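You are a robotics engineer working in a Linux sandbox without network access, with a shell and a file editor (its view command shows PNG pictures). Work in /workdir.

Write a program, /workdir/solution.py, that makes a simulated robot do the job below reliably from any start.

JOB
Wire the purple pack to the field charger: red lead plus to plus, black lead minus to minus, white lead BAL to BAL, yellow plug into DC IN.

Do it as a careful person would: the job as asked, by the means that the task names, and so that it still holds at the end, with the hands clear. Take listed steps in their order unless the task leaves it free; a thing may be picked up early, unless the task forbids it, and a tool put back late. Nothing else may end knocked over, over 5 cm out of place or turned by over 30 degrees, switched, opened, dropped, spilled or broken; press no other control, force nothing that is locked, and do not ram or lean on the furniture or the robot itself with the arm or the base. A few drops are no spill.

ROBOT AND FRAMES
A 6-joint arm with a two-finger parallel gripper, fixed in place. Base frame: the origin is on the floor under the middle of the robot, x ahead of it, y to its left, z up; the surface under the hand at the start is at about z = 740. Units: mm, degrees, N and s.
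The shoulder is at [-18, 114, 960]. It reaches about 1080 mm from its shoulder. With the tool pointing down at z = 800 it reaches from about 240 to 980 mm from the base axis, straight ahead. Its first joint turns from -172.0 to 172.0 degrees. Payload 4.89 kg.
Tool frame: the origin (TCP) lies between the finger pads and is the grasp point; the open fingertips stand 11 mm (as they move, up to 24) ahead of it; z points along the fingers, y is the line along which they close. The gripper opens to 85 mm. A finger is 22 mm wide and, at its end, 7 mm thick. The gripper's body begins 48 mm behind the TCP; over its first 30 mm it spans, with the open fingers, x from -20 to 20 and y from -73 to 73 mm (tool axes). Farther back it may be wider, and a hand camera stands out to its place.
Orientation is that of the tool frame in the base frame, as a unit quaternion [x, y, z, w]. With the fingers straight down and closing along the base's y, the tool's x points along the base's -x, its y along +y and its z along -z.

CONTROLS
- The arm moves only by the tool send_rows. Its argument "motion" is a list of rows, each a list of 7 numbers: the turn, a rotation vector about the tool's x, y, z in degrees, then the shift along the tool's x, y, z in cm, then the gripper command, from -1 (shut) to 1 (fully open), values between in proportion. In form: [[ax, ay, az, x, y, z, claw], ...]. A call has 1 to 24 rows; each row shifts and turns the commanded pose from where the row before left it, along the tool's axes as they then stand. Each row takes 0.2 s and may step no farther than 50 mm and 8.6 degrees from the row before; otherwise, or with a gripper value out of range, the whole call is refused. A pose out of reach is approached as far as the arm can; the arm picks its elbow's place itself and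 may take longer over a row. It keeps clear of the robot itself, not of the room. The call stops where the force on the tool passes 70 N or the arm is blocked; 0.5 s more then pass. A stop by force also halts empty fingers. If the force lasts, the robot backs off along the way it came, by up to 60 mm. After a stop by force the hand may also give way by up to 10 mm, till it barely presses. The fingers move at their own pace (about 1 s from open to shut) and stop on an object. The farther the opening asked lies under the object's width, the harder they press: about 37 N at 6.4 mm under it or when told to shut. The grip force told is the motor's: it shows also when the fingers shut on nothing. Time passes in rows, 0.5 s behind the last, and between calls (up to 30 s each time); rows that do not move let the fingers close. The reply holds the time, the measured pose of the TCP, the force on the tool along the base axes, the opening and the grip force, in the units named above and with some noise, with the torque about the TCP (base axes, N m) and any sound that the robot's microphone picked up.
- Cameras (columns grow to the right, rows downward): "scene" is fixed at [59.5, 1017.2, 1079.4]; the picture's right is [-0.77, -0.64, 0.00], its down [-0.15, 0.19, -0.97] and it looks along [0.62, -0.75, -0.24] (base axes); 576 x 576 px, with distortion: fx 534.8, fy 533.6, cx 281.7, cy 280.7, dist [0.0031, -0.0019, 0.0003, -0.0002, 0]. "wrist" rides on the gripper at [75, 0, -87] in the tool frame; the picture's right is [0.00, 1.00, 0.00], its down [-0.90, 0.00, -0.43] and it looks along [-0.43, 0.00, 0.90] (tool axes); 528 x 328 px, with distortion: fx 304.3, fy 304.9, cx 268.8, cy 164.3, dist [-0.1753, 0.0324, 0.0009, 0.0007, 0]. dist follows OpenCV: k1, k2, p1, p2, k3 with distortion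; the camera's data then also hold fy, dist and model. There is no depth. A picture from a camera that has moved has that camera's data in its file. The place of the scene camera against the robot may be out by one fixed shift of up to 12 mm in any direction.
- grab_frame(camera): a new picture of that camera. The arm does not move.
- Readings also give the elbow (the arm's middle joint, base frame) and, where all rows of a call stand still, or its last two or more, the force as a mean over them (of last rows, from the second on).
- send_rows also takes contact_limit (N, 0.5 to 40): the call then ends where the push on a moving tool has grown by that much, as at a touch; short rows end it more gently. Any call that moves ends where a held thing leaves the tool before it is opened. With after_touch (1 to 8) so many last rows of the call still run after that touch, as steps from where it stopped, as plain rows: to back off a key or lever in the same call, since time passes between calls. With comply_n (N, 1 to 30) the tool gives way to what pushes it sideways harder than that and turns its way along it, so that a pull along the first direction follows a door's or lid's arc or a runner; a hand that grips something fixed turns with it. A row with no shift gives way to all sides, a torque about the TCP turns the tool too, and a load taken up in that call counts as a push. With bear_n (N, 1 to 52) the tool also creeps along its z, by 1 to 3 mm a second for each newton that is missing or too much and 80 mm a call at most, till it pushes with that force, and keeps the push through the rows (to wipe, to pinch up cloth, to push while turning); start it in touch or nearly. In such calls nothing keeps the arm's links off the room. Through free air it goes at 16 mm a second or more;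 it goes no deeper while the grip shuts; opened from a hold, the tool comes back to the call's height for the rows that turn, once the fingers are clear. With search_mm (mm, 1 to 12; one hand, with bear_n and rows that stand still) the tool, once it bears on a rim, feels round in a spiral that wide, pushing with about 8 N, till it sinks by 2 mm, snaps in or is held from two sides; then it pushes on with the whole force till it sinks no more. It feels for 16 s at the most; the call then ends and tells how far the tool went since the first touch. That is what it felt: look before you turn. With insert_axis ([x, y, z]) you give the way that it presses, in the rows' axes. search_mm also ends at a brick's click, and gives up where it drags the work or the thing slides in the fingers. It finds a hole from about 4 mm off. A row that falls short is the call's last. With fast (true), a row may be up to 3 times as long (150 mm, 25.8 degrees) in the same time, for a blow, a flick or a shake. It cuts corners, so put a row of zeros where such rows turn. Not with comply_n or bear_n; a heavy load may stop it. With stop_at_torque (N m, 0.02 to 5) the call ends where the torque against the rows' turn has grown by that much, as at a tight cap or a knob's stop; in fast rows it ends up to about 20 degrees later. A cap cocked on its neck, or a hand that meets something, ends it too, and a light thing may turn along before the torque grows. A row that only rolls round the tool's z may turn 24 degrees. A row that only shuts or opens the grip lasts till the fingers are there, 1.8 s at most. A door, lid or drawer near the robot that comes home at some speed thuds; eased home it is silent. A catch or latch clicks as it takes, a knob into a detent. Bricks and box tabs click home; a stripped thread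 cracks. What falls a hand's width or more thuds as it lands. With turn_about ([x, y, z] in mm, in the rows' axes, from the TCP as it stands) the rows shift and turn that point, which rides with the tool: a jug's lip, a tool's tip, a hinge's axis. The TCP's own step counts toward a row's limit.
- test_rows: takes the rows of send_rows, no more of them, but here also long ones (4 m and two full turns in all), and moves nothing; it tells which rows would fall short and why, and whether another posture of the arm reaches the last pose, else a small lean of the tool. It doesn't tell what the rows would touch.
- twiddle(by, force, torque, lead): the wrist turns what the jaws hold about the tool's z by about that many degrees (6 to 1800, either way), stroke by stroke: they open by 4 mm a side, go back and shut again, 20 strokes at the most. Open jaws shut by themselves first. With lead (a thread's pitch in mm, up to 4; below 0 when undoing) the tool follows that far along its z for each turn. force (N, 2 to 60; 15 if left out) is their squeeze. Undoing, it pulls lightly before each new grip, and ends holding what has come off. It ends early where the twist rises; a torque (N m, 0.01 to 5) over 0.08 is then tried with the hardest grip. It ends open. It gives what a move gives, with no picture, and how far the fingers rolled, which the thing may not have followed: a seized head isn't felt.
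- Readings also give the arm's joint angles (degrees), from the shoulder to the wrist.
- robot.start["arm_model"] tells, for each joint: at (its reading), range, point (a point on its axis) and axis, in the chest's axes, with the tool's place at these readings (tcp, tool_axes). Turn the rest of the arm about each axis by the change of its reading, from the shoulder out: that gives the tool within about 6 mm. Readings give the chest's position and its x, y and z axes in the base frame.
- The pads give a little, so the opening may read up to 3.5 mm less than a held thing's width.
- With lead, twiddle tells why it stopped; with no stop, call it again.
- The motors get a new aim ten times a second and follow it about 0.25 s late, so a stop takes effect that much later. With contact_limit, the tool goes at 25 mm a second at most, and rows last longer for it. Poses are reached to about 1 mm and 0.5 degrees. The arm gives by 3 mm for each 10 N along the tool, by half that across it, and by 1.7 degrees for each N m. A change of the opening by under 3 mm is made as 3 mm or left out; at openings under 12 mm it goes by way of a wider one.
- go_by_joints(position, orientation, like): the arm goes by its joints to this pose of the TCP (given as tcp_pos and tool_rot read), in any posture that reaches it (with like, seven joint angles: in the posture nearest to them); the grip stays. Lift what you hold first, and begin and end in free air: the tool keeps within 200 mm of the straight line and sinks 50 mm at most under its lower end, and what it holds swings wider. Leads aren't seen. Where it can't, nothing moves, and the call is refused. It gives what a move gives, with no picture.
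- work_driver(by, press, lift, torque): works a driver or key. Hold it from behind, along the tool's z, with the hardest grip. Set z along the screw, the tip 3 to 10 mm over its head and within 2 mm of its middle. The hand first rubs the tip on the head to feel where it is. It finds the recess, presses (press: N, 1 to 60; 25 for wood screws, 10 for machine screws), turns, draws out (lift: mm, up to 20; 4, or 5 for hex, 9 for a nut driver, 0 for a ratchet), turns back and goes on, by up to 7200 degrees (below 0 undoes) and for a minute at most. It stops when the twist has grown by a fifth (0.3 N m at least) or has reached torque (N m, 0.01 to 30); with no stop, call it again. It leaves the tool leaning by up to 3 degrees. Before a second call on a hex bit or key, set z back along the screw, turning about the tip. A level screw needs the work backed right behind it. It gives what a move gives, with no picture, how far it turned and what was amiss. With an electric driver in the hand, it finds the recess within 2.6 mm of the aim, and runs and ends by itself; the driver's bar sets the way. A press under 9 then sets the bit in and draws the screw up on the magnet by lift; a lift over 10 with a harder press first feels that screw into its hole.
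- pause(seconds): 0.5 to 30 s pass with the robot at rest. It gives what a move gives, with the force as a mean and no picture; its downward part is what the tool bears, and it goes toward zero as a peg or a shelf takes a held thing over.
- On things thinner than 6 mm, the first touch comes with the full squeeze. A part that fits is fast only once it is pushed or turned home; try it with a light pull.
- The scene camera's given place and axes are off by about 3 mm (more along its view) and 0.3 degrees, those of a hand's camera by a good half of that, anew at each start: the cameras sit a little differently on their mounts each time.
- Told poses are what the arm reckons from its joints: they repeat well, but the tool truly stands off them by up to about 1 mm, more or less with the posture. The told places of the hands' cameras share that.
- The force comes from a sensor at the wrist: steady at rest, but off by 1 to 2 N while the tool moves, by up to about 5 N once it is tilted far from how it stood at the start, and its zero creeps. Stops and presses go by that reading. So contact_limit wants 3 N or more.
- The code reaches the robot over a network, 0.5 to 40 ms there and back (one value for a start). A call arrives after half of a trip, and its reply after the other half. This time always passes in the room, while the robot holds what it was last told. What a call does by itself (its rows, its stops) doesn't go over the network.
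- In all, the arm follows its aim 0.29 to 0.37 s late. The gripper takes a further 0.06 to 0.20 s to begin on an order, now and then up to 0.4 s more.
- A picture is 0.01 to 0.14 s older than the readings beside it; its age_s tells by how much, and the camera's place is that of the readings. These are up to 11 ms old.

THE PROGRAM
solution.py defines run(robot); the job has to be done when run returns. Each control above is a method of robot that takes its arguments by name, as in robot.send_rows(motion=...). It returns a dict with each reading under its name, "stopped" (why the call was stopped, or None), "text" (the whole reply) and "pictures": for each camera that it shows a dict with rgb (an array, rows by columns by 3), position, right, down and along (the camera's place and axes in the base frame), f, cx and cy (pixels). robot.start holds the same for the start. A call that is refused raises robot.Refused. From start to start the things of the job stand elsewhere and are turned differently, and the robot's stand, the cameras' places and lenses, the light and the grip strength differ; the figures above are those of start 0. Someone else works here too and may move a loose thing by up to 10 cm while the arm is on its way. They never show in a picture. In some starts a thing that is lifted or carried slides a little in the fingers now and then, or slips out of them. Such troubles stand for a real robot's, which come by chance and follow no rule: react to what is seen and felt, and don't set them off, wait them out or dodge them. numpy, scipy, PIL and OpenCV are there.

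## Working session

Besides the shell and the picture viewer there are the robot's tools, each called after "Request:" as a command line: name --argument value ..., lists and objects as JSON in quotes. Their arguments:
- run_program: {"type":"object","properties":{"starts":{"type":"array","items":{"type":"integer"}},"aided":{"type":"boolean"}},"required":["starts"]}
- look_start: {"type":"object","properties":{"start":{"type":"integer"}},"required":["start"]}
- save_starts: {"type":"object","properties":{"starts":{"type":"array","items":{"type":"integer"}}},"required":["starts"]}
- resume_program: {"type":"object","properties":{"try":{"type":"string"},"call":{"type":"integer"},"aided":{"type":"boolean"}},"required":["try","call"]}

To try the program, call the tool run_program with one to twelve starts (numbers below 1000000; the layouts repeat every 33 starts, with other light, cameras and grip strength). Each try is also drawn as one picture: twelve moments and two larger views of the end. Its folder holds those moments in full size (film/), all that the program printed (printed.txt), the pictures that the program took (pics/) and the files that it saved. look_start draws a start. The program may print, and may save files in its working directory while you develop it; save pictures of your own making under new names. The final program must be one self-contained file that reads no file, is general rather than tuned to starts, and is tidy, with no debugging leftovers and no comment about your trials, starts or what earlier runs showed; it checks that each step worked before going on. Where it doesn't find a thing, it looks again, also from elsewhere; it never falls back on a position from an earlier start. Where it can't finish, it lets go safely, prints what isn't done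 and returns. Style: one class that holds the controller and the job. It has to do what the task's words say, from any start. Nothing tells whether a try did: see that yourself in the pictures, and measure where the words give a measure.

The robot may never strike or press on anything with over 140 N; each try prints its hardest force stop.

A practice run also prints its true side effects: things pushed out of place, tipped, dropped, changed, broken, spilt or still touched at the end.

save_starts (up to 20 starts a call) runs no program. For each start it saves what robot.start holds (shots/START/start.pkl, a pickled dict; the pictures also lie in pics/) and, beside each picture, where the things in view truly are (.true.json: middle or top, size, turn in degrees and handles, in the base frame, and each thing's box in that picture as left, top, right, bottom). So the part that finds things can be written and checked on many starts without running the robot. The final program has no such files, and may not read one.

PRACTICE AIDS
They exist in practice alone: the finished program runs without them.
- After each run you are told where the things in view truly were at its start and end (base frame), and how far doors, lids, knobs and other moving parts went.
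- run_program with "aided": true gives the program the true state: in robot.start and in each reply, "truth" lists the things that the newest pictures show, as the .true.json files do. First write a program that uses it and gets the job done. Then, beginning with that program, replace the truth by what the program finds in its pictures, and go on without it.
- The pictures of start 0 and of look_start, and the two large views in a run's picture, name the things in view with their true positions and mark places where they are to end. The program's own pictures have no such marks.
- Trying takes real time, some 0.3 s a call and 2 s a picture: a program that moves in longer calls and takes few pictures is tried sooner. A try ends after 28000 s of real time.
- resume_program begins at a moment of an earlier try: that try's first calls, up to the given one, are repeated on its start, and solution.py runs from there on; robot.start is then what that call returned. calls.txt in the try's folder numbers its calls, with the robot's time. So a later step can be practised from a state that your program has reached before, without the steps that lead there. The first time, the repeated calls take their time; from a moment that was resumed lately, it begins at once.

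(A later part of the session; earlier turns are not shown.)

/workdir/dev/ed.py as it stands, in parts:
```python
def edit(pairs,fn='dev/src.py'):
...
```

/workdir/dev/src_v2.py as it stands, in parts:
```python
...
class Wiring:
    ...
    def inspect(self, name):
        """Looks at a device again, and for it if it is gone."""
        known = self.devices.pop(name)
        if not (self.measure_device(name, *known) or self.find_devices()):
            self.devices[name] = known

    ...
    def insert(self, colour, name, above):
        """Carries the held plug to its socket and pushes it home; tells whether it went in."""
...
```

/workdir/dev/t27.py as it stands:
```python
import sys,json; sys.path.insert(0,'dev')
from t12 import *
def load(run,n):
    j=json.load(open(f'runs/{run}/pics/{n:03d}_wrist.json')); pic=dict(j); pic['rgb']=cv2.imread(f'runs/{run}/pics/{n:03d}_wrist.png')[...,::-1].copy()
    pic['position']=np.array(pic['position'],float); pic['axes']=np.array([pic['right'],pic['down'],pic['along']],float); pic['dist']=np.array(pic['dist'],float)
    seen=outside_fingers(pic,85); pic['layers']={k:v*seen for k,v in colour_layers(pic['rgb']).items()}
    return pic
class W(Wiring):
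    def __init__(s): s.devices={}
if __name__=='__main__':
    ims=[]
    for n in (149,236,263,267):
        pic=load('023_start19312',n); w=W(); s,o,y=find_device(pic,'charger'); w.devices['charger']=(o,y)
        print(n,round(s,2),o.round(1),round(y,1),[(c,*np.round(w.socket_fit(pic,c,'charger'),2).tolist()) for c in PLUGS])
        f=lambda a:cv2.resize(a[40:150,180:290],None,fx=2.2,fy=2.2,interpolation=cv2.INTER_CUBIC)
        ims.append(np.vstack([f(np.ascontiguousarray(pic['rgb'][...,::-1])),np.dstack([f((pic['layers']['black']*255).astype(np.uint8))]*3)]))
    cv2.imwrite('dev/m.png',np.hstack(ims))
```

```bash
cd /workdir; wc dev/src.py; cat dev/t28.py; diff dev/src.py dev/final_v2.py
```

```text
  913  5431 43802 dev/src.py
import os; os.environ['OMP_NUM_THREADS']=os.environ['OPENBLAS_NUM_THREADS']='1'
import sys,glob,re; sys.path.insert(0,'dev')
from t27 import *
import src_v2 as old
from multiprocessing import Pool
cv2.setNumThreads(1)
def job(d):
    L=pickle.load(open(d+'log.pkl','rb')); tr=open(d+'trace.txt').read(); out=[]; w=Wiring(R(L[0][1]))
    P=[t for n,r in L for t in (r.get('truth') or []) if 'purple' in t['name']][-1]; Y=P['yaw']+90
    allT=[]
    for k,name in re.findall(r' p(\d+) t\d+ measure_device (\w+) -> True',tr):
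        r=L[int(k)][1]; w.robot=R(r); w.state=r; pic=w.look()
        s,o,y,v=find_device(pic,name); so,oo,yo=old.find_device(pic,name); w.devices[name]=(o,y)
        Pk=[t for t in r['truth'] if 'purple' in t['name']]; Pk=Pk[0] if Pk and name=='pack' else P
        ref=np.array(Pk['centre'],float)+([0,0,0] if name=='pack' else 195*frame(Y)[1])
        S=[]
        for c in DEVICES[name]['sockets']:
            there=any(t['name']==c+' plug' and t['centre'][2]>768 and np.linalg.norm(np.array(t['centre'])-w.socket(c,name))<22 for t in r['truth'])
            S.append((c,name,there,*w.socket_fit(v,c,name),d[5:-1],k))
        out.append((d,name,s,so,(v['position']-pic['position'])@pic['axes'][2],*(frame(Y)@(o-oo))[:2],wrap(y-Y),wrap(yo-Y),(frame(Y)@(o-ref))[1],(frame(Y)@(oo-ref))[1],S))
    return out
if __name__=='__main__':
    for n in (149,236,263,267):
        pic=load('023_start19312',n); w=W(); s,o,y,v=find_device(pic,'charger'); w.devices['charger']=(o,y)
        print(n,round(s,2),o.round(1),round(y,1),round((v['position']-pic['position'])@pic['axes'][2]),[(c,*np.round(w.socket_fit(v,c,'charger'),2).tolist()) for c in PLUGS])
    ds=sorted(glob.glob('runs/017*/')+glob.glob('runs/02[02]*/')+glob.glob('runs/019*/'))
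    RR=Pool().map(job,ds); O=sum(RR,[])
    for name in DEVICES:
        A=np.array([o[2:11] for o in O if o[1]==name])
        print(name,len(A),'score new',np.percentile(A[:,0],[0,5,50]).round(2),'old',np.percentile(A[:,1],[0,5,50]).round(2),'step',np.percentile(A[:,2],[0,50,100]).round(),'dx',A[:,3].mean().round(2),A[:,3].std().round(2),'yaw sd',A[:,5].std().round(2),A[:,6].std().round(2),'ey',A[:,7].mean().round(2),A[:,7].std().round(2),'old',A[:,8].mean().round(2),A[:,8].std().round(2),'step sd in run',np.mean([np.std([o[4] for o in r if o[1]==name]) for r in RR]).round(2))
    S=sum([o[11] for o in O],[])
    for name in DEVICES:
        for c in DEVICES[name]['sockets']:
            a=np.array([s[3:5] for s in S if s[:3]==(c,name,True)]); e=sorted([(round(s[3],2),*s[5:]) for s in S if s[:3]==(c,name,False)])[::-1]
            print(c,name,'in',np.percentile(a[:,0],[0,5,50]).round(2),'gap',np.percentile(a[:,1],[0,50,99,100]).round(1),'empty',e[0],[x[0] for x in e[1:5]])
234,238c234
<     """The best fit of a device anywhere in the picture; its sockets face the robot, more or less.
< 
<     The camera's told place is least sure along its view, so that distance is fitted too. The fit
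<     comes with the picture as seen from the corrected place.
<     """
---
>     """The best fit of a device anywhere in the picture; its sockets face the robot, more or less."""
244,250c240,243
<         return 0.0, None, None, pic
<     rough = refine_fit(pic, device_model(name, 2.0), max(fits, key=lambda fit: fit[0]), 1.5, 1.5)
<     sharp = device_model(name, pixel_size(pic, rough[1]))
<     views = [{**pic, "position": pic["position"] + step * pic["axes"][2]} for step in np.arange(-10.0, 10.1, 1.0)]
<     _, centre, yaw, view = max(((*refine_fit(view, sharp, rough, 1.0, 0.5), view) for view in views),
<                                key=lambda fit: fit[0])
<     return best_fit(view, device_model(name, 2.0), centre, [yaw], 0.5, 0.5)[0], centre, yaw, view
---
>         return 0.0, None, None
>     fit = refine_fit(pic, device_model(name, 2.0), max(fits, key=lambda f: f[0]), 1.5, 1.5)
>     _, centre, yaw = refine_fit(pic, device_model(name, pixel_size(pic, fit[1])), fit, 0.7, 0.5)
>     return fit[0], centre, yaw
459c452
<                 for score, origin, yaw, _, name in sorted(sightings, key=lambda fit: -fit[0]):
---
>                 for score, origin, yaw, name in sorted(sightings, key=lambda fit: -fit[0]):
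476c469,470
<             score, found, found_yaw, pic = find_device(self.view(at_height(origin, SOCKET_Z), 190.0, yaw, 18.0), name)
---
>             pic = self.view(at_height(origin, SOCKET_Z), 190.0, yaw, 18.0)
>             score, found, found_yaw = find_device(pic, name)
493c487
<         fits = [best_fit(pic, model, home - gap * frame(yaw)[0], [yaw], 2.0, 0.5)
---
>         fits = [best_fit(pic, model, home - gap * frame(yaw)[0], [yaw], 1.0, 0.5)
876c870
<             if colour == "black" and self.sockets("black", False) and self.sockets("white", False):
---
>             if colour == "black" and self.sockets(colour, False):
```

```bash
cd /workdir; nproc; ps aux --sort=-%cpu | head -8; sed -n 1,330p dev/src.py
```

```text
2
USER       PID %CPU %MEM    VSZ   RSS TTY      STAT START   TIME COMMAND
root         1  0.6  0.3  65912 13728 ?        S<Ll 09:14   1:13 /process_api --firecracker-init --addr 0.0.0.0:2024 --max-ws-buffer-size 32768 --block-local-connections --log-vsock-port 5002 --control-vsock-port 5001 --listen-vsock-port 2024 --tcp-readiness-only --auth-required
root      1971  0.6  0.0      0     0 ?        I    10:02   0:50 [kdamond.0]
root      4173  0.0  0.0      0     0 ?        I    11:31   0:01 [kworker/1:0-cgroup_pidlist_destroy]
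"""Wires the purple pack to the field charger: red, black and white lead, then the yellow plug.

Everything is found with the wrist camera. Each plug is gripped from above by its body, pushed
into its socket till it is heard to snap, and then checked in a picture. A plug that lies under
other cords is first drawn into the open by its own cord.
"""
import cv2
import numpy as np
from scipy.spatial.transform import Rotation

BENCH_Z = 740.0
UP = np.array([0.0, 0.0, 1.0])
MAT_RGB = np.array([74.0, 112.0, 92.0])

# A device's frame has its origin on the bench under the middle of the socket face, x into the
# device and y to the left. A coloured label lies on its top, straight above each socket.
DEVICES = {
    "pack": dict(body="purple", top=51.0, sockets=dict(white=-42.0, black=0.0, red=42.0)),
    "charger": dict(body="blue", top=60.0, sockets=dict(white=-60.0, black=-20.0, red=20.0, yellow=60.0)),
}
LABEL_X, LABEL_HALF, SOCKET_Z = 13.2, (10.0, 17.0), 32.0

# A plug's frame has its origin in the middle of the body and x towards the pin. The plugs are
# listed in the order of the job. half and flat are the half widths of the body and of its top,
# lit is the height at which its outline shows best.
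PLUGS = {
    "red": dict(pin=14.0, half=7.0, flat=3.5, lit=0.0),
    "black": dict(pin=14.0, half=7.0, flat=3.5, lit=0.0),
    "white": dict(pin=7.0, half=8.5, flat=8.5, lit=6.0),
    "yellow": dict(pin=9.0, half=7.0, flat=3.5, lit=0.0),
}
BODY_HALF, BOOT_END, PLUG_RADIUS, CORD_RADIUS, CORD_LENGTH = 14.0, 22.0, 6.0, 2.0, 310.0
LOOP_DEPTH = 165.0  # a lead plugged in at both ends hangs within this distance of the faces

# Heights of the TCP over the bench, and its place behind the middle of a held plug.
GRIP_Z, CARRY_Z, HOVER_Z, GRIP_BACK = 25.0, 78.0, 90.0, 3.5
PIN_AXIS = [-1, 0, 0]  # the way that a held plug points, in the tool's axes
ATTEMPTS = 10  # rounds of looking and handling for one lead
CORD_GAP = 22.0  # the opening with which a cord is straddled
GIVE = 0.2  # mm by which hand and arm give for each newton across the tool


# ---------------------------------------------------------------- geometry

def wrap(angle):
    return (angle + 180.0) % 360.0 - 180.0


def frame(yaw):
    """Rows: the ahead, left and up directions of a level frame turned by yaw."""
    c, s = np.cos(np.radians(yaw)), np.sin(np.radians(yaw))
    return np.array([[c, s, 0.0], [-s, c, 0.0], [0.0, 0.0, 1.0]])


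def bearing(vector):
    return float(np.degrees(np.arctan2(vector[1], vector[0])))


def at_height(point, height):
    return np.array([point[0], point[1], BENCH_Z + height])


def tool_rotation(yaw, tilt=0.0):
    """Fingers down and closing across the heading yaw; tilt swings their tips ahead."""
    return Rotation.from_euler("ZY", [yaw, 180.0 - tilt], degrees=True)


def grid(xs, ys, zs=0.0):
    return np.stack(np.meshgrid(xs, ys, zs, indexing="ij"), -1).reshape(-1, 3).astype(float)


def ramp(value, low, high):
    return np.clip((value - low) / (high - low), 0.0, 1.0)


# ---------------------------------------------------------------- pictures

def blackness(img):
    """Marks what is dark and grey, a thin dark line, or much darker than the bare wood beside it."""
    r, g, b = cv2.split(img)
    top, low = img.max(2), img.min(2)
    grey = ramp((top - low) / (top + 25), 0.22, 0.10) * ramp(top, 125, 90)
    surround = cv2.morphologyEx(top, cv2.MORPH_CLOSE, np.ones((11, 11), np.uint8))
    dark_line = ramp(1 - top / (surround + 1), 0.25, 0.45) * ramp((r - b) / (top + 25), 0.22, 0.10)
    warmth = np.abs(r - b) / (top + 10)
    wood = (r > g) & (g > b) & (r > 130) & (warmth > 0.28) & (warmth < 0.48)
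    wood_shade = cv2.blur(cv2.dilate(r * wood, np.ones((25, 25), np.uint8)), (5, 5))
    on_wood = (ramp(top / (wood_shade + 1) + 0.5 * warmth, 0.80, 0.65) * ramp(warmth, 0.48, 0.38)
               * ramp(np.maximum(g, b) / (r + 1), 1.05, 0.98))
    return np.max([grey, dark_line, on_wood], axis=0)


def colour_layers(rgb):
    """How much each pixel looks like each colour of the job, after balancing on the green mat."""
    img = cv2.GaussianBlur(rgb.astype(np.float32), (0, 0), 0.7)
    r, g, b = cv2.split(img)
    mat = (g > 1.2 * r) & (g > 1.03 * b) & (g > 40)
    if mat.sum() > 3000:
        img *= (MAT_RGB / np.percentile(img[mat], 60, axis=0)).astype(np.float32)
    r, g, b = cv2.split(img)
    top, low = img.max(2), img.min(2)
    amber = (np.minimum(r, g) - b) / (top + 15)
    layers = {
        "red": ramp((r - np.maximum(g, b)) / (r + 15), 0.15, 0.40) * ramp(amber, 0.30, 0.18),
        "yellow": ramp(amber, 0.28, 0.44) * ramp(r / (g + 1), 0.85, 1.0) * ramp(top, 50, 90),
        "gold": ramp(amber, 0.15, 0.35) * ramp(r / (g + 1), 0.80, 1.05),
        "white": ramp(low, 85, 130) * ramp((top - low) / (top + 1), 0.32, 0.22) * ramp(r / (g + 1), 0.82, 0.92),
        "purple": ramp((np.minimum(r, b) - g) / (b + 15), 0.02, 0.12) * ramp(b / (r + 1), 0.95, 1.1),
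        "blue": ramp((b - r) / (b + 15), 0.20, 0.35) * ramp(b / (g + 1), 1.0, 1.12),
    }
    bright = np.max([layers["red"], layers["white"], layers["yellow"]], axis=0)
    layers["black"] = blackness(img) * (1 - cv2.dilate(bright, np.ones((5, 5), np.uint8)))
    layers["cords"] = np.maximum(bright, layers["black"])
    return layers


def outside_fingers(pic, opening):
    """One where the picture shows the scene, zero where the hand may be in the way."""
    rows, cols = np.indices(pic["rgb"].shape[:2])
    side = np.abs(cols - pic["cx"])
    if opening > 70:
        hand = (side > 90) & (rows > 199 + np.clip(side - 130, 0, 60))
    else:
        hand = rows > 184 + np.clip(side - 55, 0, 60)
    return (~hand).astype(np.float32)


def camera_side(pic, opening):
    """The camera's place along the tool's y, from the column about which the fingers are symmetric."""
    shade = np.log(cv2.GaussianBlur(pic["rgb"].astype(np.float32).max(2), (0, 0), 1.0) + 20)
    slope = np.dstack([cv2.Sobel(shade, -1, 1, 0), cv2.Sobel(shade, -1, 0, 1)])
    slope /= np.linalg.norm(slope, axis=2, keepdims=True) + 0.3
    rows, out = np.indices((95, 55), np.float32)
    rows, out = rows + 205, out + np.float32(1.15 * opening)

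    def symmetry(column):
        left, right = (cv2.remap(slope, np.float32(column) + way * out, rows, cv2.INTER_LINEAR) for way in (-1, 1))
        return (left * right * [-1, 1]).sum()

    finger_distance = 122.0
    return (pic["cx"] - max(pic["cx"] + np.arange(-12, 12.1, 0.25), key=symmetry)) * finger_distance / pic["f"]


def project(pic, points):
    """Pixel columns and rows of points of the base frame."""
    q = (points - pic["position"]) @ pic["axes"].T
    depth = np.maximum(q[..., 2], 1.0)
    x, y = np.clip(q[..., 0] / depth, -1.6, 1.6), np.clip(q[..., 1] / depth, -1.6, 1.6)
    k1, k2, p1, p2, k3 = pic["dist"]
    rr = x * x + y * y
    gain = 1 + rr * (k1 + rr * (k2 + rr * k3))
    u = pic["cx"] + pic["f"] * (x * gain + 2 * p1 * x * y + p2 * (rr + 2 * x * x))
    v = pic["cy"] + pic["fy"] * (y * gain + p1 * (rr + 2 * y * y) + 2 * p2 * x * y)
    return u.astype(np.float32), v.astype(np.float32)


def unproject(pic, pixels, height):
    """The points at a height over the bench that pixels (any shape by 2) show."""
    lens = np.array([[pic["f"], 0, pic["cx"]], [0, pic["fy"], pic["cy"]], [0, 0, 1]])
    flat = cv2.undistortPoints(np.reshape(pixels, (-1, 1, 2)).astype(float), lens, pic["dist"]).reshape(-1, 2)
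    rays = np.column_stack([flat, np.ones(len(flat))]) @ pic["axes"]
    points = pic["position"] + rays * (BENCH_Z + height - pic["position"][2]) / np.minimum(rays[:, 2:], -1e-3)
    return points.reshape(*np.shape(pixels)[:-1], 3)


def sample(pic, layer, points):
    """A layer's values at points (any shape by 3); zero outside the picture."""
    u, v = project(pic, np.reshape(points, (-1, 3)))
    spare = -len(u) % 1024
    u, v = (np.pad(w, (0, spare)).reshape(-1, 1024) for w in (u, v))
    values = cv2.remap(pic["layers"][layer], u, v, cv2.INTER_LINEAR).ravel()
    return values[:len(values) - spare].reshape(np.shape(points)[:-1])


def pixel_size(pic, point):
    return np.linalg.norm(point - pic["position"]) / pic["f"]


def blobs(layer, size, count):
    """Pixels at the strongest patches of a layer that are about size pixels wide or more."""
    heat = cv2.GaussianBlur(layer, (0, 0), size / 3)
    found = []
    for _ in range(count):
        _, peak, _, place = cv2.minMaxLoc(heat)
        if peak < 0.3:
            break
        found.append(place)
        cv2.circle(heat, place, int(1.5 * size), 0.0, -1)
    return found


# ---------------------------------------------------------------- fitting models to pictures
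# A model maps a yaw to a list of (layer, points, weight). Its score at a pose sums each weight
# times the mean of that layer at the points. A fit is (score, centre, yaw).

def best_fit(pic, model, centre, yaws, reach, step):
    """The best fit among the yaws and the places within reach of a centre."""
    steps = np.arange(-reach, reach + step / 2, step)
    best = (-np.inf, centre, 0.0)
    for yaw in yaws:
        axes = frame(yaw)
        places = centre + grid(steps, steps) @ axes
        score = sum(weight * sample(pic, layer, places[:, None] + points @ axes).mean(1)
                    for layer, points, weight in model(yaw))
        i = int(np.argmax(score))
        if score[i] > best[0]:
            best = (float(score[i]), places[i], float(wrap(yaw)))
    return best


def refine_fit(pic, model, fit, step, turn):
    for scale in (1.0, 0.5, 0.25, 0.125):
        fit = best_fit(pic, model, fit[1], fit[2] + scale * turn * np.arange(-2, 3), 2 * scale * step, scale * step)
    return fit


def device_model(name, margin):
    """The label borders and the body colour on a device's top."""
    device = DEVICES[name]
    (hx, hy), z = LABEL_HALF, device["top"]
    labels = {c: y for c, y in device["sockets"].items() if c != "black"}

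    def border(y, out):
        return np.vstack([grid([-hx - out, hx + out], np.linspace(-12, 12, 5)),
                          grid(np.linspace(-5, 5, 5), [-hy - out, hy + out])]) + [LABEL_X, y, z]

    parts = [(device["body"], grid([26.5], np.linspace(-60, 60, 9), [z]), 0.3)]
    for colour, y in labels.items():
        parts += [(colour, border(y, -margin), 0.7 / len(labels)), (colour, border(y, margin), -0.7 / len(labels))]
    return lambda yaw: parts


def find_device(pic, name):
    """The best fit of a device anywhere in the picture; its sockets face the robot, more or less.

    The camera's told place is least sure along its view, so that distance is fitted too. The fit
    comes with the picture as seen from the corrected place.
    """
    device, fits = DEVICES[name], []
    for pixel in blobs(pic["layers"][device["body"]], 18, 3):
        centre = at_height(unproject(pic, pixel, device["top"]), 0.0)
        fits.append(best_fit(pic, device_model(name, 4.0), centre, bearing(centre) + np.arange(-85, 86, 5), 100, 4))
    if not fits:
        return 0.0, None, None, pic
    rough = refine_fit(pic, device_model(name, 2.0), max(fits, key=lambda fit: fit[0]), 1.5, 1.5)
    sharp = device_model(name, pixel_size(pic, rough[1]))
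    views = [{**pic, "position": pic["position"] + step * pic["axes"][2]} for step in np.arange(-10.0, 10.1, 1.0)]
    _, centre, yaw, view = max(((*refine_fit(view, sharp, rough, 1.0, 0.5), view) for view in views),
                               key=lambda fit: fit[0])
    return best_fit(view, device_model(name, 2.0), centre, [yaw], 0.5, 0.5)[0], centre, yaw, view


def plug_model(pic, colour, centre, seated=False):
    """A plug's outline as this camera sees it near that place; of a seated plug, the rear only."""
    plug = PLUGS[colour]
    sight = centre - pic["position"]
    margin = max(0.8, 1.3 * pixel_size(pic, centre))
    ends = np.array([-1.0] if seated else [-1.0, 1.0])
    sides = np.linspace(-11, 2 if seated else 11, 7)
    shoulders = np.array([-1, 1]) * (plug["half"] + 5.0) / 2
    tip = BODY_HALF + plug["pin"]

    def model(yaw):
        along, across, _ = np.abs(frame(yaw) @ sight / sight[2])
        outer_half = max(plug["half"], plug["flat"] + PLUG_RADIUS * across) + margin
        outer_end = BODY_HALF + PLUG_RADIUS * along * plug["flat"] / plug["half"] + margin + 0.5
        parts = [(colour, grid(sides, np.array([-1, 0, 1]) * (plug["half"] - margin), plug["lit"]), 0.55),
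                 (colour, grid(sides, [-outer_half, outer_half]), -0.45),
                 (colour, grid(ends * (BODY_HALF - margin), shoulders, plug["lit"]), 0.25),
                 (colour, grid(ends * outer_end, shoulders), -0.25),
                 (colour, grid(np.linspace(-34, -18, 6), [0]), 0.2),
                 (colour, grid(np.linspace(-30, -20, 3), [-6.5, 6.5]), -0.15)]
        if not seated:
            parts.append((colour, grid(tip + np.linspace(3, 9, 3), [-2, 0, 2]), -0.2))
        if not seated and colour == "white":
            parts += [(colour, grid([tip - margin], [-3, 0, 3], 2.0), 0.15),
                      (colour, grid([tip + 3 * along + margin], [-3, 0, 3]), -0.15)]
        if not seated and colour in ("red", "black"):
            pin = np.linspace(outer_end + 2, tip - 2, 4)
            parts += [("gold", grid(pin, [0]), 0.25), ("gold", grid(pin, [-5, 5]), -0.2)]
        return parts

    return model


def find_plugs(pic, colour, allowed):
    """Fits of plugs lying on the bench, best first; allowed tells which points may hold one."""
    layer = pic["layers"][colour]
    pixels = np.dstack(np.indices(layer.shape)[::-1])
    layer = layer * allowed(unproject(pic, pixels, PLUG_RADIUS))
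    fits = []
    for pixel in blobs(layer, 13 * pic["f"] / (pic["position"][2] - BENCH_Z), 14):
        centre = unproject(pic, pixel, PLUG_RADIUS)
        model = plug_model(pic, colour, centre)
        fit = best_fit(pic, model, centre, np.arange(0, 360, 10), 9.0, 1.5)
        if fit[0] > 0.3:
            fits.append(refine_fit(pic, model, fit, 1.0, 3.0))
    return distinct([fit for fit in fits if allowed(fit[1])])


def distinct(fits):
    """The fits, best first, without the weaker of two at one place."""
    kept = []
    for fit in sorted(fits, key=lambda f: -f[0]):
        if all(np.linalg.norm(fit[1] - other[1]) > 18 for other in kept):
            kept.append(fit)
    return kept


def cord_model(colour):
    """A short straight piece of cord."""
    line = np.linspace(-10, 10, 9)
    parts = [(colour, grid(line, [-0.8, 0.8]), 1.0), (colour, grid(line, [-4.5, -3.2, 3.2, 4.5]), -1.0)]
    return lambda yaw: parts


def trace_cord(pic, colour, point, yaw, step=5.0):
    """Follows a cord on the bench from a point; lists (length so far, point, yaw)."""
    point, path = at_height(point, CORD_RADIUS), []
    turns, ahead = np.arange(-24, 25, 3), np.arange(4, 22, 2)
    for length in np.arange(step, CORD_LENGTH, step):
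        ways = np.array([frame(yaw + turn)[0] for turn in turns])
        hits = sample(pic, colour, point + ways[:, None] * ahead[:, None]).mean(1) - 0.002 * np.abs(turns)
        i = int(np.argmax(hits))
        if hits[i] < 0.15:
            break
        point, yaw = point + step * ways[i], yaw + turns[i]
        path.append((length, point, yaw))
    return path
```

```bash
cd /workdir; sed -n 330,913p dev/src.py
```

```text
def clutter(pic, centre, yaw, inner, outer):
    """The share of the worse finger's landing place that cords or plugs take up."""
    places = (at_height(centre, 4.0) + grid(np.arange(-14, 13, 2), way * np.arange(inner, outer, 1.5)) @ frame(yaw)
              for way in (-1, 1))
    return max(float((sample(pic, "cords", points) > 0.5).mean()) for points in places)


def jaw_gap(colour):
    """The opening with which a plug is straddled."""
    return 2 * PLUGS[colour]["half"] + 10.0


class Wiring:
    """Holds the controller and the job."""

    def __init__(self, robot):
        self.robot = robot
        self.state = robot.start
        self.yaw = bearing(-self.rotation.apply([1, 0, 0]))
        self.claw = 1.0
        self.camera_sides = []
        self.devices = {}  # name: (origin, yaw)
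        self.seated = set()  # (colour, device)
        self.ajar = {}  # (colour, device): how far a plug stands out of its socket
        self.latched = 0  # plugs heard to snap in, less those heard to pop out
        self.snags = dict.fromkeys(PLUGS, 0)  # how often a lead would not be drawn out
        self.doubted = []  # places where a close look showed no plug

    # ------------------------------------------------------------ arm and gripper

    @property
    def position(self):
        return np.array(self.state["tcp_pos"], float)

    @property
    def rotation(self):
        return Rotation.from_quat(self.state["tool_rot"])

    @property
    def force(self):
        return np.array(self.state["force"], float)

    def send(self, rows, **options):
        """Runs rows of turn and shift with the present grip; tells whether they ran to their end."""
        for first in range(0, len(rows), 24):
            motion = [[*map(float, row), self.claw] for row in rows[first:first + 24]]
            self.state = self.robot.send_rows(motion=motion, **options)
            for line in self.state["text"].splitlines():
                if line.startswith("heard"):
                    self.latched += line.count("snap") - line.count("pop")
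            if self.state["stopped"]:
                return False
        return True

    def move(self, target, yaw=None, tilt=0.0, step=40.0, **options):
        """Takes the TCP straight to a pose, turning the way that the wrist's range allows."""
        start, turn = self.position, self.rotation
        facing = bearing(target)
        first = self.yaw + wrap(bearing(turn.apply([0, 1, 0])) - 90 - self.yaw)
        self.yaw = first if yaw is None else facing + np.clip(wrap(yaw - facing), -170, 170)
        lean = (tool_rotation(first, tilt).inv() * turn).as_rotvec()
        swing = abs(self.yaw - first) + np.degrees(np.linalg.norm(lean))
        count = int(np.ceil(max(np.linalg.norm(target - start) / step, swing / 8.0, 1)))
        rows = []
        for part in np.arange(1, count + 1) / count:
            after = tool_rotation(first + part * (self.yaw - first), tilt) * Rotation.from_rotvec((1 - part) * lean)
            rows.append([*(turn.inv() * after).as_rotvec(degrees=True), *turn.inv().apply(target - start) / count / 10])
            turn = after
        return self.send(rows, **options)

    def settle(self, target, yaw):
        """Takes out what a move in free air left over."""
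        for _ in range(2):
            if np.linalg.norm(self.position - target) > 0.35:
                self.move(target, yaw, step=2.0, contact_limit=8)

    def shift(self, vector, step=2.0, **options):
        count = int(np.ceil(max(np.linalg.norm(vector) / step, 1)))
        return self.send([[0, 0, 0, *self.rotation.inv().apply(vector) / count / 10]] * count, **options)

    def grip(self, opening):
        self.claw = float(np.clip(opening / 42.5 - 1, -1, 1))
        self.send([[0] * 6])

    def rise(self, height=HOVER_Z):
        if self.position[2] < BENCH_Z + height - 3:
            self.move(at_height(self.position, height), step=20.0)

    def holds(self, colour):
        """Whether the jaws are as far apart as that plug is wide."""
        plug = PLUGS[colour]
        narrowest = 2 * (plug["half"] if plug["flat"] == plug["half"] else PLUG_RADIUS)
        return narrowest - 2.5 < self.state["gripper_width"] < 2 * plug["half"] + 1.8

    # ------------------------------------------------------------ looking

    def look(self):
        """A wrist picture with its colour layers, the camera's place corrected by the fingers in it."""
        pic = dict(self.robot.grab_frame(camera="wrist")["pictures"]["wrist"])
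        opening = self.state["gripper_width"]
        self.camera_sides.append(camera_side(pic, opening))
        side = self.rotation.apply([0, 1, 0])
        told = np.array(pic["position"], float)
        pic["position"] = told + side * (np.median(self.camera_sides) - side @ (told - self.position))
        pic["axes"] = np.array([pic["right"], pic["down"], pic["along"]], float)
        pic["dist"] = np.array(pic["dist"], float)
        seen = outside_fingers(pic, opening)
        pic["layers"] = {name: layer * seen for name, layer in colour_layers(pic["rgb"]).items()}
        return pic

    def view(self, target, distance, yaw, tilt):
        """A picture with the hand wide open and the target a little above the picture's middle."""
        self.rise()
        self.claw = 1.0
        turn = tool_rotation(yaw, tilt)
        sight, mount = np.array([-0.33, 0.0, 0.944]), np.array([75.0, 0.0, -87.0])
        self.move(target - turn.apply(distance * sight + mount), yaw, tilt)
        self.send([[0] * 6] * (1 if self.state["gripper_width"] > 83 else 5))
        return self.look()

    def find_devices(self):
        """Sweeps the bench till pack and charger are both measured from close by."""
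        self.rise(330.0)
        for reach in (820.0, 620.0):
            for azimuth in (25.0, -5.0, 50.0, 10.0, 38.0, -30.0, 75.0, -60.0):
                pic = self.view(at_height(reach * frame(azimuth)[0], 0.0), 480.0, azimuth, -5.0)
                sightings = [(*find_device(pic, name), name) for name in DEVICES if name not in self.devices]
                for score, origin, yaw, _, name in sorted(sightings, key=lambda fit: -fit[0]):
                    if score > 0.5 and name not in self.devices and self.measure_device(name, origin, yaw):
                        self.look_beside(origin, yaw)
                if len(self.devices) == len(DEVICES):
                    return True
        return False

    def look_beside(self, origin, yaw):
        """Looks for a missing device on either side of one that was found."""
        for name in DEVICES:
            for side in (1, -1) if name == "charger" else (-1, 1):
                if name not in self.devices:
                    self.measure_device(name, origin + side * 195.0 * frame(yaw)[1], yaw)

    def measure_device(self, name, origin, yaw):
        """Measures a device and its sockets from above its face; tells whether it is there."""
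        for _ in range(3):
            score, found, found_yaw, pic = find_device(self.view(at_height(origin, SOCKET_Z), 190.0, yaw, 18.0), name)
            if score < 0.5:
                break
            centred = np.linalg.norm(found - origin) < 20 and abs(wrap(found_yaw - yaw)) < 10
            origin, yaw = found, found_yaw
            if centred and score > 0.78:
                self.devices[name] = (origin, yaw)
                for colour in DEVICES[name]["sockets"]:
                    self.check_socket(pic, colour, name)
                return True
        return False

    def socket_fit(self, pic, colour, name):
        """How well a plug shows in its socket, and about how far it stands out."""
        yaw = self.devices[name][1]
        home = self.socket(colour, name) - BODY_HALF * frame(yaw)[0]
        model = plug_model(pic, colour, home, seated=True)
        fits = [best_fit(pic, model, home - gap * frame(yaw)[0], [yaw], 2.0, 0.5)
                for gap in np.arange(-1.0, PLUGS[colour]["pin"], 1.5)]
        score, centre, _ = max(fits, key=lambda fit: fit[0])
        return score, (home - centre) @ frame(yaw)[0]

    def check_socket(self, pic, colour, name):
        """A plug is seated if it snapped in and still shows there; any other in the socket is ajar."""
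        key = (colour, name)
        score, gap = self.socket_fit(pic, colour, name)
        self.ajar.pop(key, None)
        if score < 0.35 or gap > 6.5:
            self.seated.discard(key)
        if score > 0.5 and key not in self.seated:
            self.ajar[key] = max(gap, 0.0)

    def inspect(self, name):
        """Looks at a device again, and for it if it is gone."""
        known = self.devices.pop(name)
        if not (self.measure_device(name, *known) or self.find_devices()):
            self.devices[name] = known

    # ------------------------------------------------------------ the bench in front of the devices

    @property
    def heading(self):
        return self.devices["charger"][1]

    def local(self, points):
        """Base-frame points in the bench frame: from the pack's face, x ahead and y to the left."""
        return (points - self.devices["pack"][0]) @ frame(self.heading).T

    def place(self, x, y, height=0.0):
        return self.devices["pack"][0] + np.array([x, y, height]) @ frame(self.heading)

    def socket(self, colour, name):
        origin, yaw = self.devices[name]
        return origin + np.array([0.0, DEVICES[name]["sockets"][colour], SOCKET_Z]) @ frame(yaw)

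    def sockets(self, colour, seated):
        """The devices whose socket of that colour is taken, or free."""
        return [name for name, device in DEVICES.items()
                if colour in device["sockets"] and ((colour, name) in self.seated) == seated]

    def span(self, colour):
        """The bench-frame y of a colour's sockets, from right to left."""
        return sorted(self.local(self.socket(colour, name))[1]
                      for name, device in DEVICES.items() if colour in device["sockets"])

    def may_hold_plug(self, colour, points):
        """Which points lie on the working part of the bench, away from that colour's seated plugs."""
        x, y, _ = np.moveaxis(self.local(points), -1, 0)
        allowed = (x > -480) & (y > -250) & (y < 450) & (x < np.where(y < -95, 60, -12))
        for name in self.sockets(colour, True):
            allowed &= (x < -45) | (np.abs(y - self.local(self.socket(colour, name))[1]) > 22)
        return allowed

    def cramped(self, centre, yaw):
        """Whether a hand that takes something there would meet a device or a seated plug."""
        x, y, _ = self.local(centre + grid([-14, 14], [-50, 50]) @ frame(yaw)).T
        if np.any((x > -8) & (y > -90)):
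            return True
        x, y, _ = self.local(centre + np.vstack([grid([-14, 14], [-26, 0, 26]), grid([-24, 30], [0])]) @ frame(yaw)).T
        return any(np.any((x > -50) & (np.abs(y - self.local(self.socket(*key))[1]) < 14)) for key in self.seated)

    def looped(self, colour, point):
        """Whether a point lies where the loops of the leads before this one hang."""
        x, y, _ = self.local(point)
        spans = [self.span(other) for other in list(PLUGS)[:list(PLUGS).index(colour)]]
        return any(x > -LOOP_DEPTH and span[0] - 15 < y < span[-1] + 15 for span in spans)

    def hemmed_in(self, colour, centre, yaw):
        return self.looped(colour, centre) or self.cramped(centre, yaw)

    def loose_plugs(self, colour):
        """Looks over the bench, from more places if need be; gives plug fits, each with its picture."""
        wanted, found = len(self.sockets(colour, False)), []
        for x, y, distance in ((-110, 115, 400), (-240, 115, 340), (-70, -40, 280), (-70, 260, 280)):
            pic = self.view(self.place(x, y), distance, self.heading, -15.0)
            for score, centre, yaw in find_plugs(pic, colour, lambda points: self.may_hold_plug(colour, points)):
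                doubts = sum(np.linalg.norm(centre - place) < 25 for place in self.doubted)
                found = distinct(found + [(score - 0.2 * doubts, centre, yaw, pic)])
            if sum(fit[0] > 0.72 for fit in found) >= wanted:
                break
        return [fit for fit in found if fit[0] > 0.55][:wanted] or found[:1]

    # ------------------------------------------------------------ handling plugs and cords

    def approach(self, colour, centre, yaw):
        """Hovers over a plug till it shows where it is expected; gives its fit and the picture."""
        self.rise()
        self.claw = jaw_gap(colour) / 42.5 - 1
        for _ in range(3):
            self.move(at_height(centre + 10 * frame(yaw)[0], HOVER_Z), yaw)
            self.send([[0] * 6] * 2)
            pic = self.look()
            fits = find_plugs(pic, colour, lambda points: self.may_hold_plug(colour, points))
            fits = [fit for fit in fits if fit[0] > 0.5 and np.linalg.norm(fit[1] - centre) < 40]
            if not fits:
                break
            steady = np.linalg.norm(fits[0][1] - centre) < 10 and abs(wrap(fits[0][2] - yaw)) < 12
            _, centre, yaw = fits[0]
            if steady:
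                return (*fits[0], pic)
        return None

    def grip_place(self, colour, fit):
        """How far behind a plug's middle the fingers find room, the usual place first; or None."""
        _, centre, yaw, pic = fit
        inner = PLUGS[colour]["half"] + 2.0 + 2.0 * pixel_size(pic, centre)
        for back in (GRIP_BACK, -2.0, -7.0, -12.0):
            spot = centre - back * frame(yaw)[0]
            if not self.cramped(spot, yaw) and clutter(pic, spot, yaw, inner, jaw_gap(colour) / 2 + 8) < 0.06:
                return back
        return None

    def reach_down(self, spot, yaw):
        """Lowers the open fingers till their tips are just off the bench."""
        self.move(at_height(spot, GRIP_Z + 45), yaw, step=20.0)
        self.move(at_height(spot, GRIP_Z + 18), yaw, step=5.0, contact_limit=5)
        if not self.state["stopped"]:
            self.move(at_height(spot, GRIP_Z), yaw, step=2.0, contact_limit=4)
        return self.position[2] < BENCH_Z + GRIP_Z + 1.8

    def pick(self, colour, fit, back):
        """Grips a plug by its body; gives the TCP's height over the plug's axis, or None."""
        _, centre, yaw, _ = fit
        if self.reach_down(centre - back * frame(yaw)[0], yaw):
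            self.grip(0.0)
            if self.holds(colour):
                return self.position[2] - BENCH_Z - PLUG_RADIUS
            on_edge = abs(self.state["gripper_width"] - 2 * PLUG_RADIUS) < 2.0
            self.grip(jaw_gap(colour))
            if on_edge:
                self.shift(11 * UP)
                self.shift(20 * frame(yaw)[1], contact_limit=4)  # tips a flat plug back onto its face
        return None

    def carry(self, colour, target, yaw):
        """Takes the held plug over the cords to a target; tells whether it got there."""
        for point, turn, step in ((at_height(self.position, CARRY_Z), None, 4.0),
                                  (at_height(target, CARRY_Z), yaw, 5.0), (target, yaw, 4.0)):
            if not self.move(point, turn, step=step, contact_limit=7) or not self.holds(colour):
                return False
        return True

    def lay_down(self, colour, fit, height=CARRY_Z):
        """Puts a held plug on a bare piece of bench near where it lay, and lets go."""
        _, centre, yaw, pic = fit
        if self.state["gripper_width"] > 3:
            axes = frame(yaw)
            bed = grid(np.arange(-26, 30, 3), np.arange(-24, 25, 3)) @ axes

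            def cost(spot):
                crowd = sum(sample(pic, other, spot + bed).mean() for other in PLUGS if other != colour)
                crossing = self.looped(colour, spot) != self.looped(colour, centre)
                return self.cramped(spot, yaw) + crossing + crowd + 2e-4 * np.linalg.norm(spot - centre - 20 * axes[0])

            spot = min(centre + grid(np.arange(-30, 41, 10), np.arange(-30, 31, 10)) @ axes, key=cost)
            self.move(at_height(self.position, height), step=4.0, contact_limit=7)
            self.move(at_height(spot, height), yaw, step=5.0, contact_limit=7)
            self.move(at_height(self.position, GRIP_Z), step=3.0, contact_limit=4)
        self.grip(jaw_gap(colour))

    def pinch_cord(self, colour, point, yaw):
        """Takes the cord that lies at a point between the fingertips; tells whether it is held."""
        yaw = self.heading + wrap(2 * (yaw - self.heading)) / 2
        self.rise()
        self.claw = CORD_GAP / 42.5 - 1
        self.move(at_height(point + 55 * frame(yaw)[0], HOVER_Z), yaw)
        self.send([[0] * 6] * 2)
        score, point, yaw = best_fit(self.look(), cord_model(colour), point, yaw + np.arange(-30, 31, 6), 6.0, 1.0)
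        if score > 0.5 and self.reach_down(point, yaw):
            self.grip(0.0)
            if 1.0 < self.state["gripper_width"] < 6.0:
                return True
            self.grip(CORD_GAP)
        return False

    def cord_spots(self, colour, pic, centre, yaw):
        """Where the cord that leaves a plug lies free to be pinched; lists (length so far, point, yaw)."""
        return [(length, point, way)
                for length, point, way in trace_cord(pic, colour, centre - BOOT_END * frame(yaw)[0], yaw + 180)
                if not self.hemmed_in(colour, point, way) and sample(pic, colour, point) > 0.4
                and clutter(pic, point, way, 6.0, 20.0) < 0.04]

    def fetch(self, colour, fit, others, swerve=0):
        """Draws a lead back by its cord, so that a plug comes into the open; tells whether it came."""
        score, centre, yaw, pic = fit
        anchors = [self.socket(colour, name) - (BODY_HALF + BOOT_END) * frame(self.heading)[0]
                   for name in self.sockets(colour, True)]
        loose = len(self.sockets(colour, False)) == 2
        looped = self.looped(colour, centre)
        spots = [spot for spot in self.cord_spots(colour, pic, centre, yaw) if 25 <= spot[0] <= CORD_LENGTH - 100]
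        if not spots:
            far_ends = [(other[3], *other[1:3]) for other in others if np.linalg.norm(other[1] - centre) > 18]
            far_ends += [(pic, anchor + BOOT_END * frame(self.heading)[0], self.heading) for anchor in anchors]
            spots = [(CORD_LENGTH - length, point, way) for end in far_ends
                     for length, point, way in self.cord_spots(colour, *end) if 100 <= length <= CORD_LENGTH - 25]
        if not spots:
            return False
        best_length = CORD_LENGTH / 2 if looped and loose else 35.0
        length, point, way = min(spots, key=lambda spot: abs(spot[0] - best_length))
        if not self.pinch_cord(colour, point, way):
            return False

        x, y, _ = self.local(self.position)
        back = np.clip(self.local(centre)[0] + LOOP_DEPTH + 45, 50, 170) if looped else 50.0
        middle = self.local(self.devices["charger"][0])[1] / 2
        aside = np.clip(middle - y, -0.5 * back, 0.5 * back) if looped and loose else swerve * 0.6 * back
        target = self.place(max(x - back, -400.0), y + aside)
        for anchor in anchors:
            out = at_height(target, 0.0) - at_height(anchor, 0.0)
            slack = CORD_LENGTH - length - 35 if score > 0.65 else np.linalg.norm(point - anchor) + 25
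            target = anchor + out * min(1.0, slack / np.linalg.norm(out))
        self.shift(3 * UP)
        came = self.move(at_height(target, GRIP_Z + 3), step=3.0, contact_limit=4)
        self.grip(CORD_GAP)
        return came

    def clear(self, colour):
        """Draws a lead out from where the loops of the leads before it hang; gives its plugs."""
        for last in (False, False, True):
            fits = self.loose_plugs(colour)
            inside = [fit for fit in fits if self.looped(colour, fit[1])]
            if last or not inside or self.snags[colour] > 1:
                break
            if not self.fetch(colour, max(inside, key=lambda fit: self.local(fit[1])[0]), fits):
                self.snags[colour] += 1
        return fits

    # ------------------------------------------------------------ plugging in

    def push(self, ahead, distance):
        self.shift(distance * ahead, step=1.0, contact_limit=22)

    def rock(self):
        """Keeps pushing and pitches the plug up and down, which frees a cocked pin."""
        turns = [0, 0, 1, 1, 1, 0, -1, -1, -1, -1, -1, -1, 0, 1, 1, 1, 0]
        self.send([[0, turn, 0, 0, 0, 0] for turn in turns], bear_n=20, insert_axis=PIN_AXIS,
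                  turn_about=[-30, 0, 18])

    def press(self):
        """Presses a plug that has snapped in against its stop."""
        self.send([[0] * 6] * 3, bear_n=10, insert_axis=PIN_AXIS)

    def feel_for_hole(self):
        self.send([[0] * 6] * 3, bear_n=17, search_mm=6, insert_axis=PIN_AXIS)

    def relax(self, rest):
        """Moves with the load on the tool till it is gone."""
        for _ in range(3):
            load = self.force - rest
            if np.linalg.norm(load) < 3.0:
                break
            self.shift(0.8 * GIVE * load)

    def drive_home(self, home, ahead, rest, feel=False):
        """Pushes, and rocks if need be; tells whether the plug snapped in."""
        before = self.latched
        if feel:
            self.feel_for_hole()
        if self.latched <= before:
            self.push(ahead, (home - self.position) @ ahead + 6.0)
        if self.latched <= before and (home - self.position) @ ahead < 12.0:
            self.rock()
        if self.latched > before and (rest - self.force) @ ahead < 6.0:
            self.press()
        self.relax(rest)
        return self.latched > before

    def way_in(self, colour, name, above):
        """For a plug held that far under the TCP: the way in, and the TCP's place before and after."""
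        ahead = frame(self.devices[name][1])[0]
        home = self.socket(colour, name) - (BODY_HALF + GRIP_BACK) * ahead + above * UP
        return ahead, home - (PLUGS[colour]["pin"] + 4.0) * ahead, home

    def draw_out(self, ready, ahead, rest, limit):
        """Pulls the held plug straight out of its socket; tells whether it came."""
        came = self.shift(((ready - self.position) @ ahead - 4) * ahead, step=1.0, contact_limit=limit)
        if not came:
            self.relax(rest)
        return came

    def insert(self, colour, name, above):
        """Pushes the plug that is held before its socket in; tells whether it stays there."""
        yaw = self.devices[name][1]
        ahead, ready, home = self.way_in(colour, name, above)
        rest = self.force
        for feel in (False, True):
            self.move(ready, yaw, step=2.0, contact_limit=6)
            self.settle(ready, yaw)
            if self.drive_home(home, ahead, rest, feel):
                self.seated.add((colour, name))
                return True
            if not self.draw_out(ready, ahead, rest, 8):
                return True
            if not self.holds(colour):
                break
        return False

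    def reseat(self, colour, name):
        """Takes a fresh grip on a plug that is ajar and pushes it home, or else puts it in anew."""
        yaw, above = self.devices[name][1], GRIP_Z - PLUG_RADIUS
        ahead, ready, home = self.way_in(colour, name, above)
        spot = home - self.ajar[colour, name] * ahead
        self.rise()
        self.claw = jaw_gap(colour) / 42.5 - 1
        self.move(at_height(spot, HOVER_Z), yaw)
        self.send([[0] * 6] * 2)
        bench = (1.0, at_height(ready - 60 * ahead, PLUG_RADIUS), yaw, self.look())
        if self.move(spot, yaw, step=2.0, contact_limit=4):
            rest = self.force
            self.grip(0.0)
            if self.holds(colour):
                if self.drive_home(home, ahead, rest):
                    self.seated.add((colour, name))
                elif self.draw_out(ready, ahead, rest, 25) and not self.insert(colour, name, above):
                    self.lay_down(colour, bench)
            self.grip(jaw_gap(colour))
        self.inspect(name)

    # ------------------------------------------------------------ the job

    def choose(self, colour, fits):
        """Orders the (plug, device) pairs so that the lead's two legs need not cross."""
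        free = self.sockets(colour, False)
        if len(free) == 1:
            return [(fits[0], free[0])]
        inside = [(fit, "charger") for fit in fits if self.looped(colour, fit[1])]
        if len(inside) == 1:
            return inside
        free.sort(key=lambda name: self.local(self.socket(colour, name))[1])
        right_y, left_y = self.span(colour)
        if len(fits) == 1:
            return [(fits[0], free[int(self.local(fits[0][1])[1] > (right_y + left_y) / 2)])]
        left = frame(fits[0][2])[1] + frame(fits[1][2])[1] + 0.5 * frame(self.heading)[1]
        right_leg, left_leg = sorted(fits, key=lambda fit: fit[1] @ left)
        pairs = [(self.local(left_leg[1])[1] - right_y, right_leg, free[0]),
                 (left_y - self.local(right_leg[1])[1], left_leg, free[1])]
        pairs.sort(key=lambda pair: -pair[0])
        return [pair[1:] for pair in pairs if pair is pairs[0] or pair[0] > 60]

    def plug_one(self, colour, swerve):
        """One round for a lead: plugs in an end, or else brings one to where it can be gripped."""
        fits = self.clear(colour)
        if not fits:
            return
        fit, name = min(self.choose(colour, fits), key=lambda pair: self.grip_place(colour, pair[0]) != GRIP_BACK)
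        close = self.approach(colour, *fit[1:3])
        if close is None:
            self.doubted.append(fit[1])
            if fit[0] < 0.72 and self.hemmed_in(colour, *fit[1:3]):
                self.fetch(colour, fit, fits, swerve)
            return
        back = self.grip_place(colour, close)
        above = None if back is None else self.pick(colour, close, back)
        if above is None:
            self.fetch(colour, (*close[:3], fit[3]), fits, swerve)
        elif back != GRIP_BACK:
            self.lay_down(colour, close, GRIP_Z + 7)
        else:
            ahead, ready, _ = self.way_in(colour, name, above)
            if self.carry(colour, ready - 8 * ahead, self.devices[name][1]) and self.insert(colour, name, above):
                self.grip(jaw_gap(colour))
            else:
                self.lay_down(colour, close)
            self.inspect(name)

    def wire(self, colour):
        """Plugs in every end of one colour; tells whether all are home."""
        self.doubted.clear()
        for attempt in range(ATTEMPTS):
            free = self.sockets(colour, False)
            ajar = [name for name in free if (colour, name) in self.ajar]
            if ajar:
                self.reseat(colour, ajar[0])
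            elif free:
                self.plug_one(colour, (0, 0, 1, -1)[attempt % 4])
        return not self.sockets(colour, False)

    def wire_all(self):
        """Wires the leads in the order of the job, and stops at one that can't be finished."""
        for colour in PLUGS:
            if colour == "black" and self.sockets("black", False) and self.sockets("white", False):
                self.clear("white")  # easier to draw out from under one loop than from under two
            if not self.wire(colour):
                return

    def withdraw(self):
        """Sets down whatever is still held and takes the hand clear."""
        if self.claw == -1.0:
            self.move(at_height(self.position, GRIP_Z), step=3.0, contact_limit=4)
            self.grip(CORD_GAP + 5)
        self.rise(220.0)

    def undone(self):
        return [f"the {colour} plug in the {name}" for colour in PLUGS for name in self.sockets(colour, False)]

    def review(self):
        """Looks at both devices again. If some plug popped loose unseen, none is trusted."""
        if self.latched < len(self.seated):
            self.seated.clear()
        for name in reversed(DEVICES):
            self.inspect(name)

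    def run(self):
        try:
            if not self.find_devices():
                print("The pack and the charger were not both found.")
            for _ in range(2):
                if len(self.devices) == len(DEVICES) and self.undone():
                    self.wire_all()
                    self.review()
        except self.robot.Refused as refusal:
            print("A move was refused:", refusal)
        self.withdraw()
        print("Not done: " + ", ".join(self.undone()) + "." if self.undone() else "All seven plugs are home.")


def run(robot):
    Wiring(robot).run()
```

```bash
for i in $(seq 1 56); do [ -f /tmp/bash_jobs.1000/5cd0baa6bde1/rc ] && break; sleep 10; done; cat /tmp/bash_jobs.1000/5cd0baa6bde1/rc; cat /tmp/bash_jobs.1000/5cd0baa6bde1/stdout | tail -30; ps aux --sort=-%cpu | head -4
```

```text
0
149 1.0 [746.9 523.2 740. ] -0.0 -8 [('red', 0.96, 0.0), ('black', 0.83, -0.5), ('white', 0.09, -3.0), ('yellow', 0.01, -3.0)]
236 1.0 [747.2 522.8 740. ] 0.2 -8 [('red', 0.97, 1.0), ('black', 0.86, 0.0), ('white', 1.0, -0.5), ('yellow', 0.01, -3.0)]
263 1.0 [747.2 523.  740. ] 0.2 -8 [('red', 0.96, 1.0), ('black', 0.86, 0.0), ('white', 0.99, -0.5), ('yellow', 0.99, 0.5)]
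267 1.0 [746.9 523.  740. ] 0.1 -9 [('red', 0.96, 0.0), ('black', 0.87, -0.5), ('white', 1.0, 1.5), ('yellow', 0.99, 0.5)]
pack 161 score new [0.95 0.96 1.  ] old [0.94 0.97 1.  ] step [-3.  2.  5.] dx 0.03 0.45 yaw sd 0.43 0.53 ey -0.24 0.59 old -0.0 0.77 step sd in run 0.29
charger 190 score new [0.98 1.   1.  ] old [0.93 0.96 1.  ] step [-5.  0.  4.] dx -0.04 0.14 yaw sd 0.24 0.26 ey -0.03 0.49 old 0.28 0.55 step sd in run 0.23
white pack in [0.93 0.94 0.98] gap [-3.  -1.3  2.   2. ] empty (0.32, '019_start65', '35') [0.21, 0.08, 0.07, 0.07]
black pack in [0.48 0.58 0.67] gap [-0.5  0.5  1.5  2. ] empty (0.31, '017_start63', '1') [0.31, 0.3, 0.3, 0.3]
red pack in [0.74 0.74 0.78] gap [-1.5  0.5  2.   8. ] empty (0.18, '020_start78', '10') [0.15, 0.04, 0.04, 0.04]
white charger in [0.98 0.98 0.99] gap [-3.   0.5  3.1  3.5] empty (0.1, '017_start59', '6') [0.1, 0.09, 0.09, 0.08]
black charger in [0.73 0.76 0.83] gap [-2.  0.  1.  5.] empty (0.23, '020_start68', '17') [0.22, 0.12, 0.12, 0.09]
red charger in [0.84 0.86 0.93] gap [-0.5  1.   1.5  1.5] empty (0.48, '020_start79', '10') [0.03, 0.03, 0.03, 0.03]
yellow charger in [0.88 0.89 0.97] gap [-0.5  0.5  1.   1. ] empty (0.04, '020_start77', '2') [0.03, 0.03, 0.03, 0.03]
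USER       PID %CPU %MEM    VSZ   RSS TTY      STAT START   TIME COMMAND
root         1  0.6  0.3  65396 13476 ?        S<Ll 09:14   1:13 /process_api --firecracker-init --addr 0.0.0.0:2024 --max-ws-buffer-size 32768 --block-local-connections --log-vsock-port 5002 --control-vsock-port 5001 --listen-vsock-port 2024 --tcp-readiness-only --auth-required
root      1971  0.6  0.0      0     0 ?        I    10:02   0:50 [kdamond.0]
```

```bash
cd /workdir; python3 - <<'E'
import sys; sys.path.insert(0,'dev')
from ed import *
import inspect, ed
print(inspect.getsource(ed))
E
cat dev/t27.py; cat > dev/t29.py <<'E'
import sys,time; sys.path.insert(0,'dev')
from t27 import *
import src_v2 as old
pic=load('023_start19312',149)
for f in (find_device, old.find_device):
    t=time.process_time(); r=f(pic,'charger'); print(time.process_time()-t, r[:3])
E
python3 dev/t29.py
```

```text
def edit(pairs,fn='dev/src.py'):
    s=open(fn).read()
    for a,b in pairs:
        if isinstance(a,tuple):
            assert s.count(a[0])==1,(a[0],s.count(a[0]))
            i=s.index(a[0]); j=s.index(a[1],i+1); s=s[:i]+b+s[j:]
        else:
            assert s.count(a)==1,(a,s.count(a)); s=s.replace(a,b)
    open(fn,'w').write(s)

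import sys,json; sys.path.insert(0,'dev')
from t12 import *
def load(run,n):
    j=json.load(open(f'runs/{run}/pics/{n:03d}_wrist.json')); pic=dict(j); pic['rgb']=cv2.imread(f'runs/{run}/pics/{n:03d}_wrist.png')[...,::-1].copy()
    pic['position']=np.array(pic['position'],float); pic['axes']=np.array([pic['right'],pic['down'],pic['along']],float); pic['dist']=np.array(pic['dist'],float)
    seen=outside_fingers(pic,85); pic['layers']={k:v*seen for k,v in colour_layers(pic['rgb']).items()}
    return pic
class W(Wiring):
    def __init__(s): s.devices={}
if __name__=='__main__':
    ims=[]
    for n in (149,236,263,267):
        pic=load('023_start19312',n); w=W(); s,o,y=find_device(pic,'charger'); w.devices['charger']=(o,y)
        print(n,round(s,2),o.round(1),round(y,1),[(c,*np.round(w.socket_fit(pic,c,'charger'),2).tolist()) for c in PLUGS])
        f=lambda a:cv2.resize(a[40:150,180:290],None,fx=2.2,fy=2.2,interpolation=cv2.INTER_CUBIC)
        ims.append(np.vstack([f(np.ascontiguousarray(pic['rgb'][...,::-1])),np.dstack([f((pic['layers']['black']*255).astype(np.uint8))]*3)]))
    cv2.imwrite('dev/m.png',np.hstack(ims))
2.07580395 (1.0, array([746.91707793, 523.21666226, 740.        ]), -0.029469214675856392)
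1.9089453049999996 (0.7942982316017151, array([746.9663278 , 521.63635465, 740.        ]), -0.5919692146758564)
```

```bash
cd /workdir; python3 - <<'E'
import sys; sys.path.insert(0,'dev')
from ed import *
edit([('np.arange(-10.0, 10.1, 1.0)]','np.arange(-14.0, 14.1, 1.0)]')])
E
python3 dev/t29.py; awk 'length>120' dev/src.py; cp dev/src.py solution.py; cp dev/src.py dev/final_v3.py; python3 -c "import ast;ast.parse(open('solution.py').read())"
```

```text
2.431752252 (1.0, array([746.91707793, 523.21666226, 740.        ]), -0.029469214675856392)
1.8677443390000001 (0.7942982316017151, array([746.9663278 , 521.63635465, 740.        ]), -0.5919692146758564)
```

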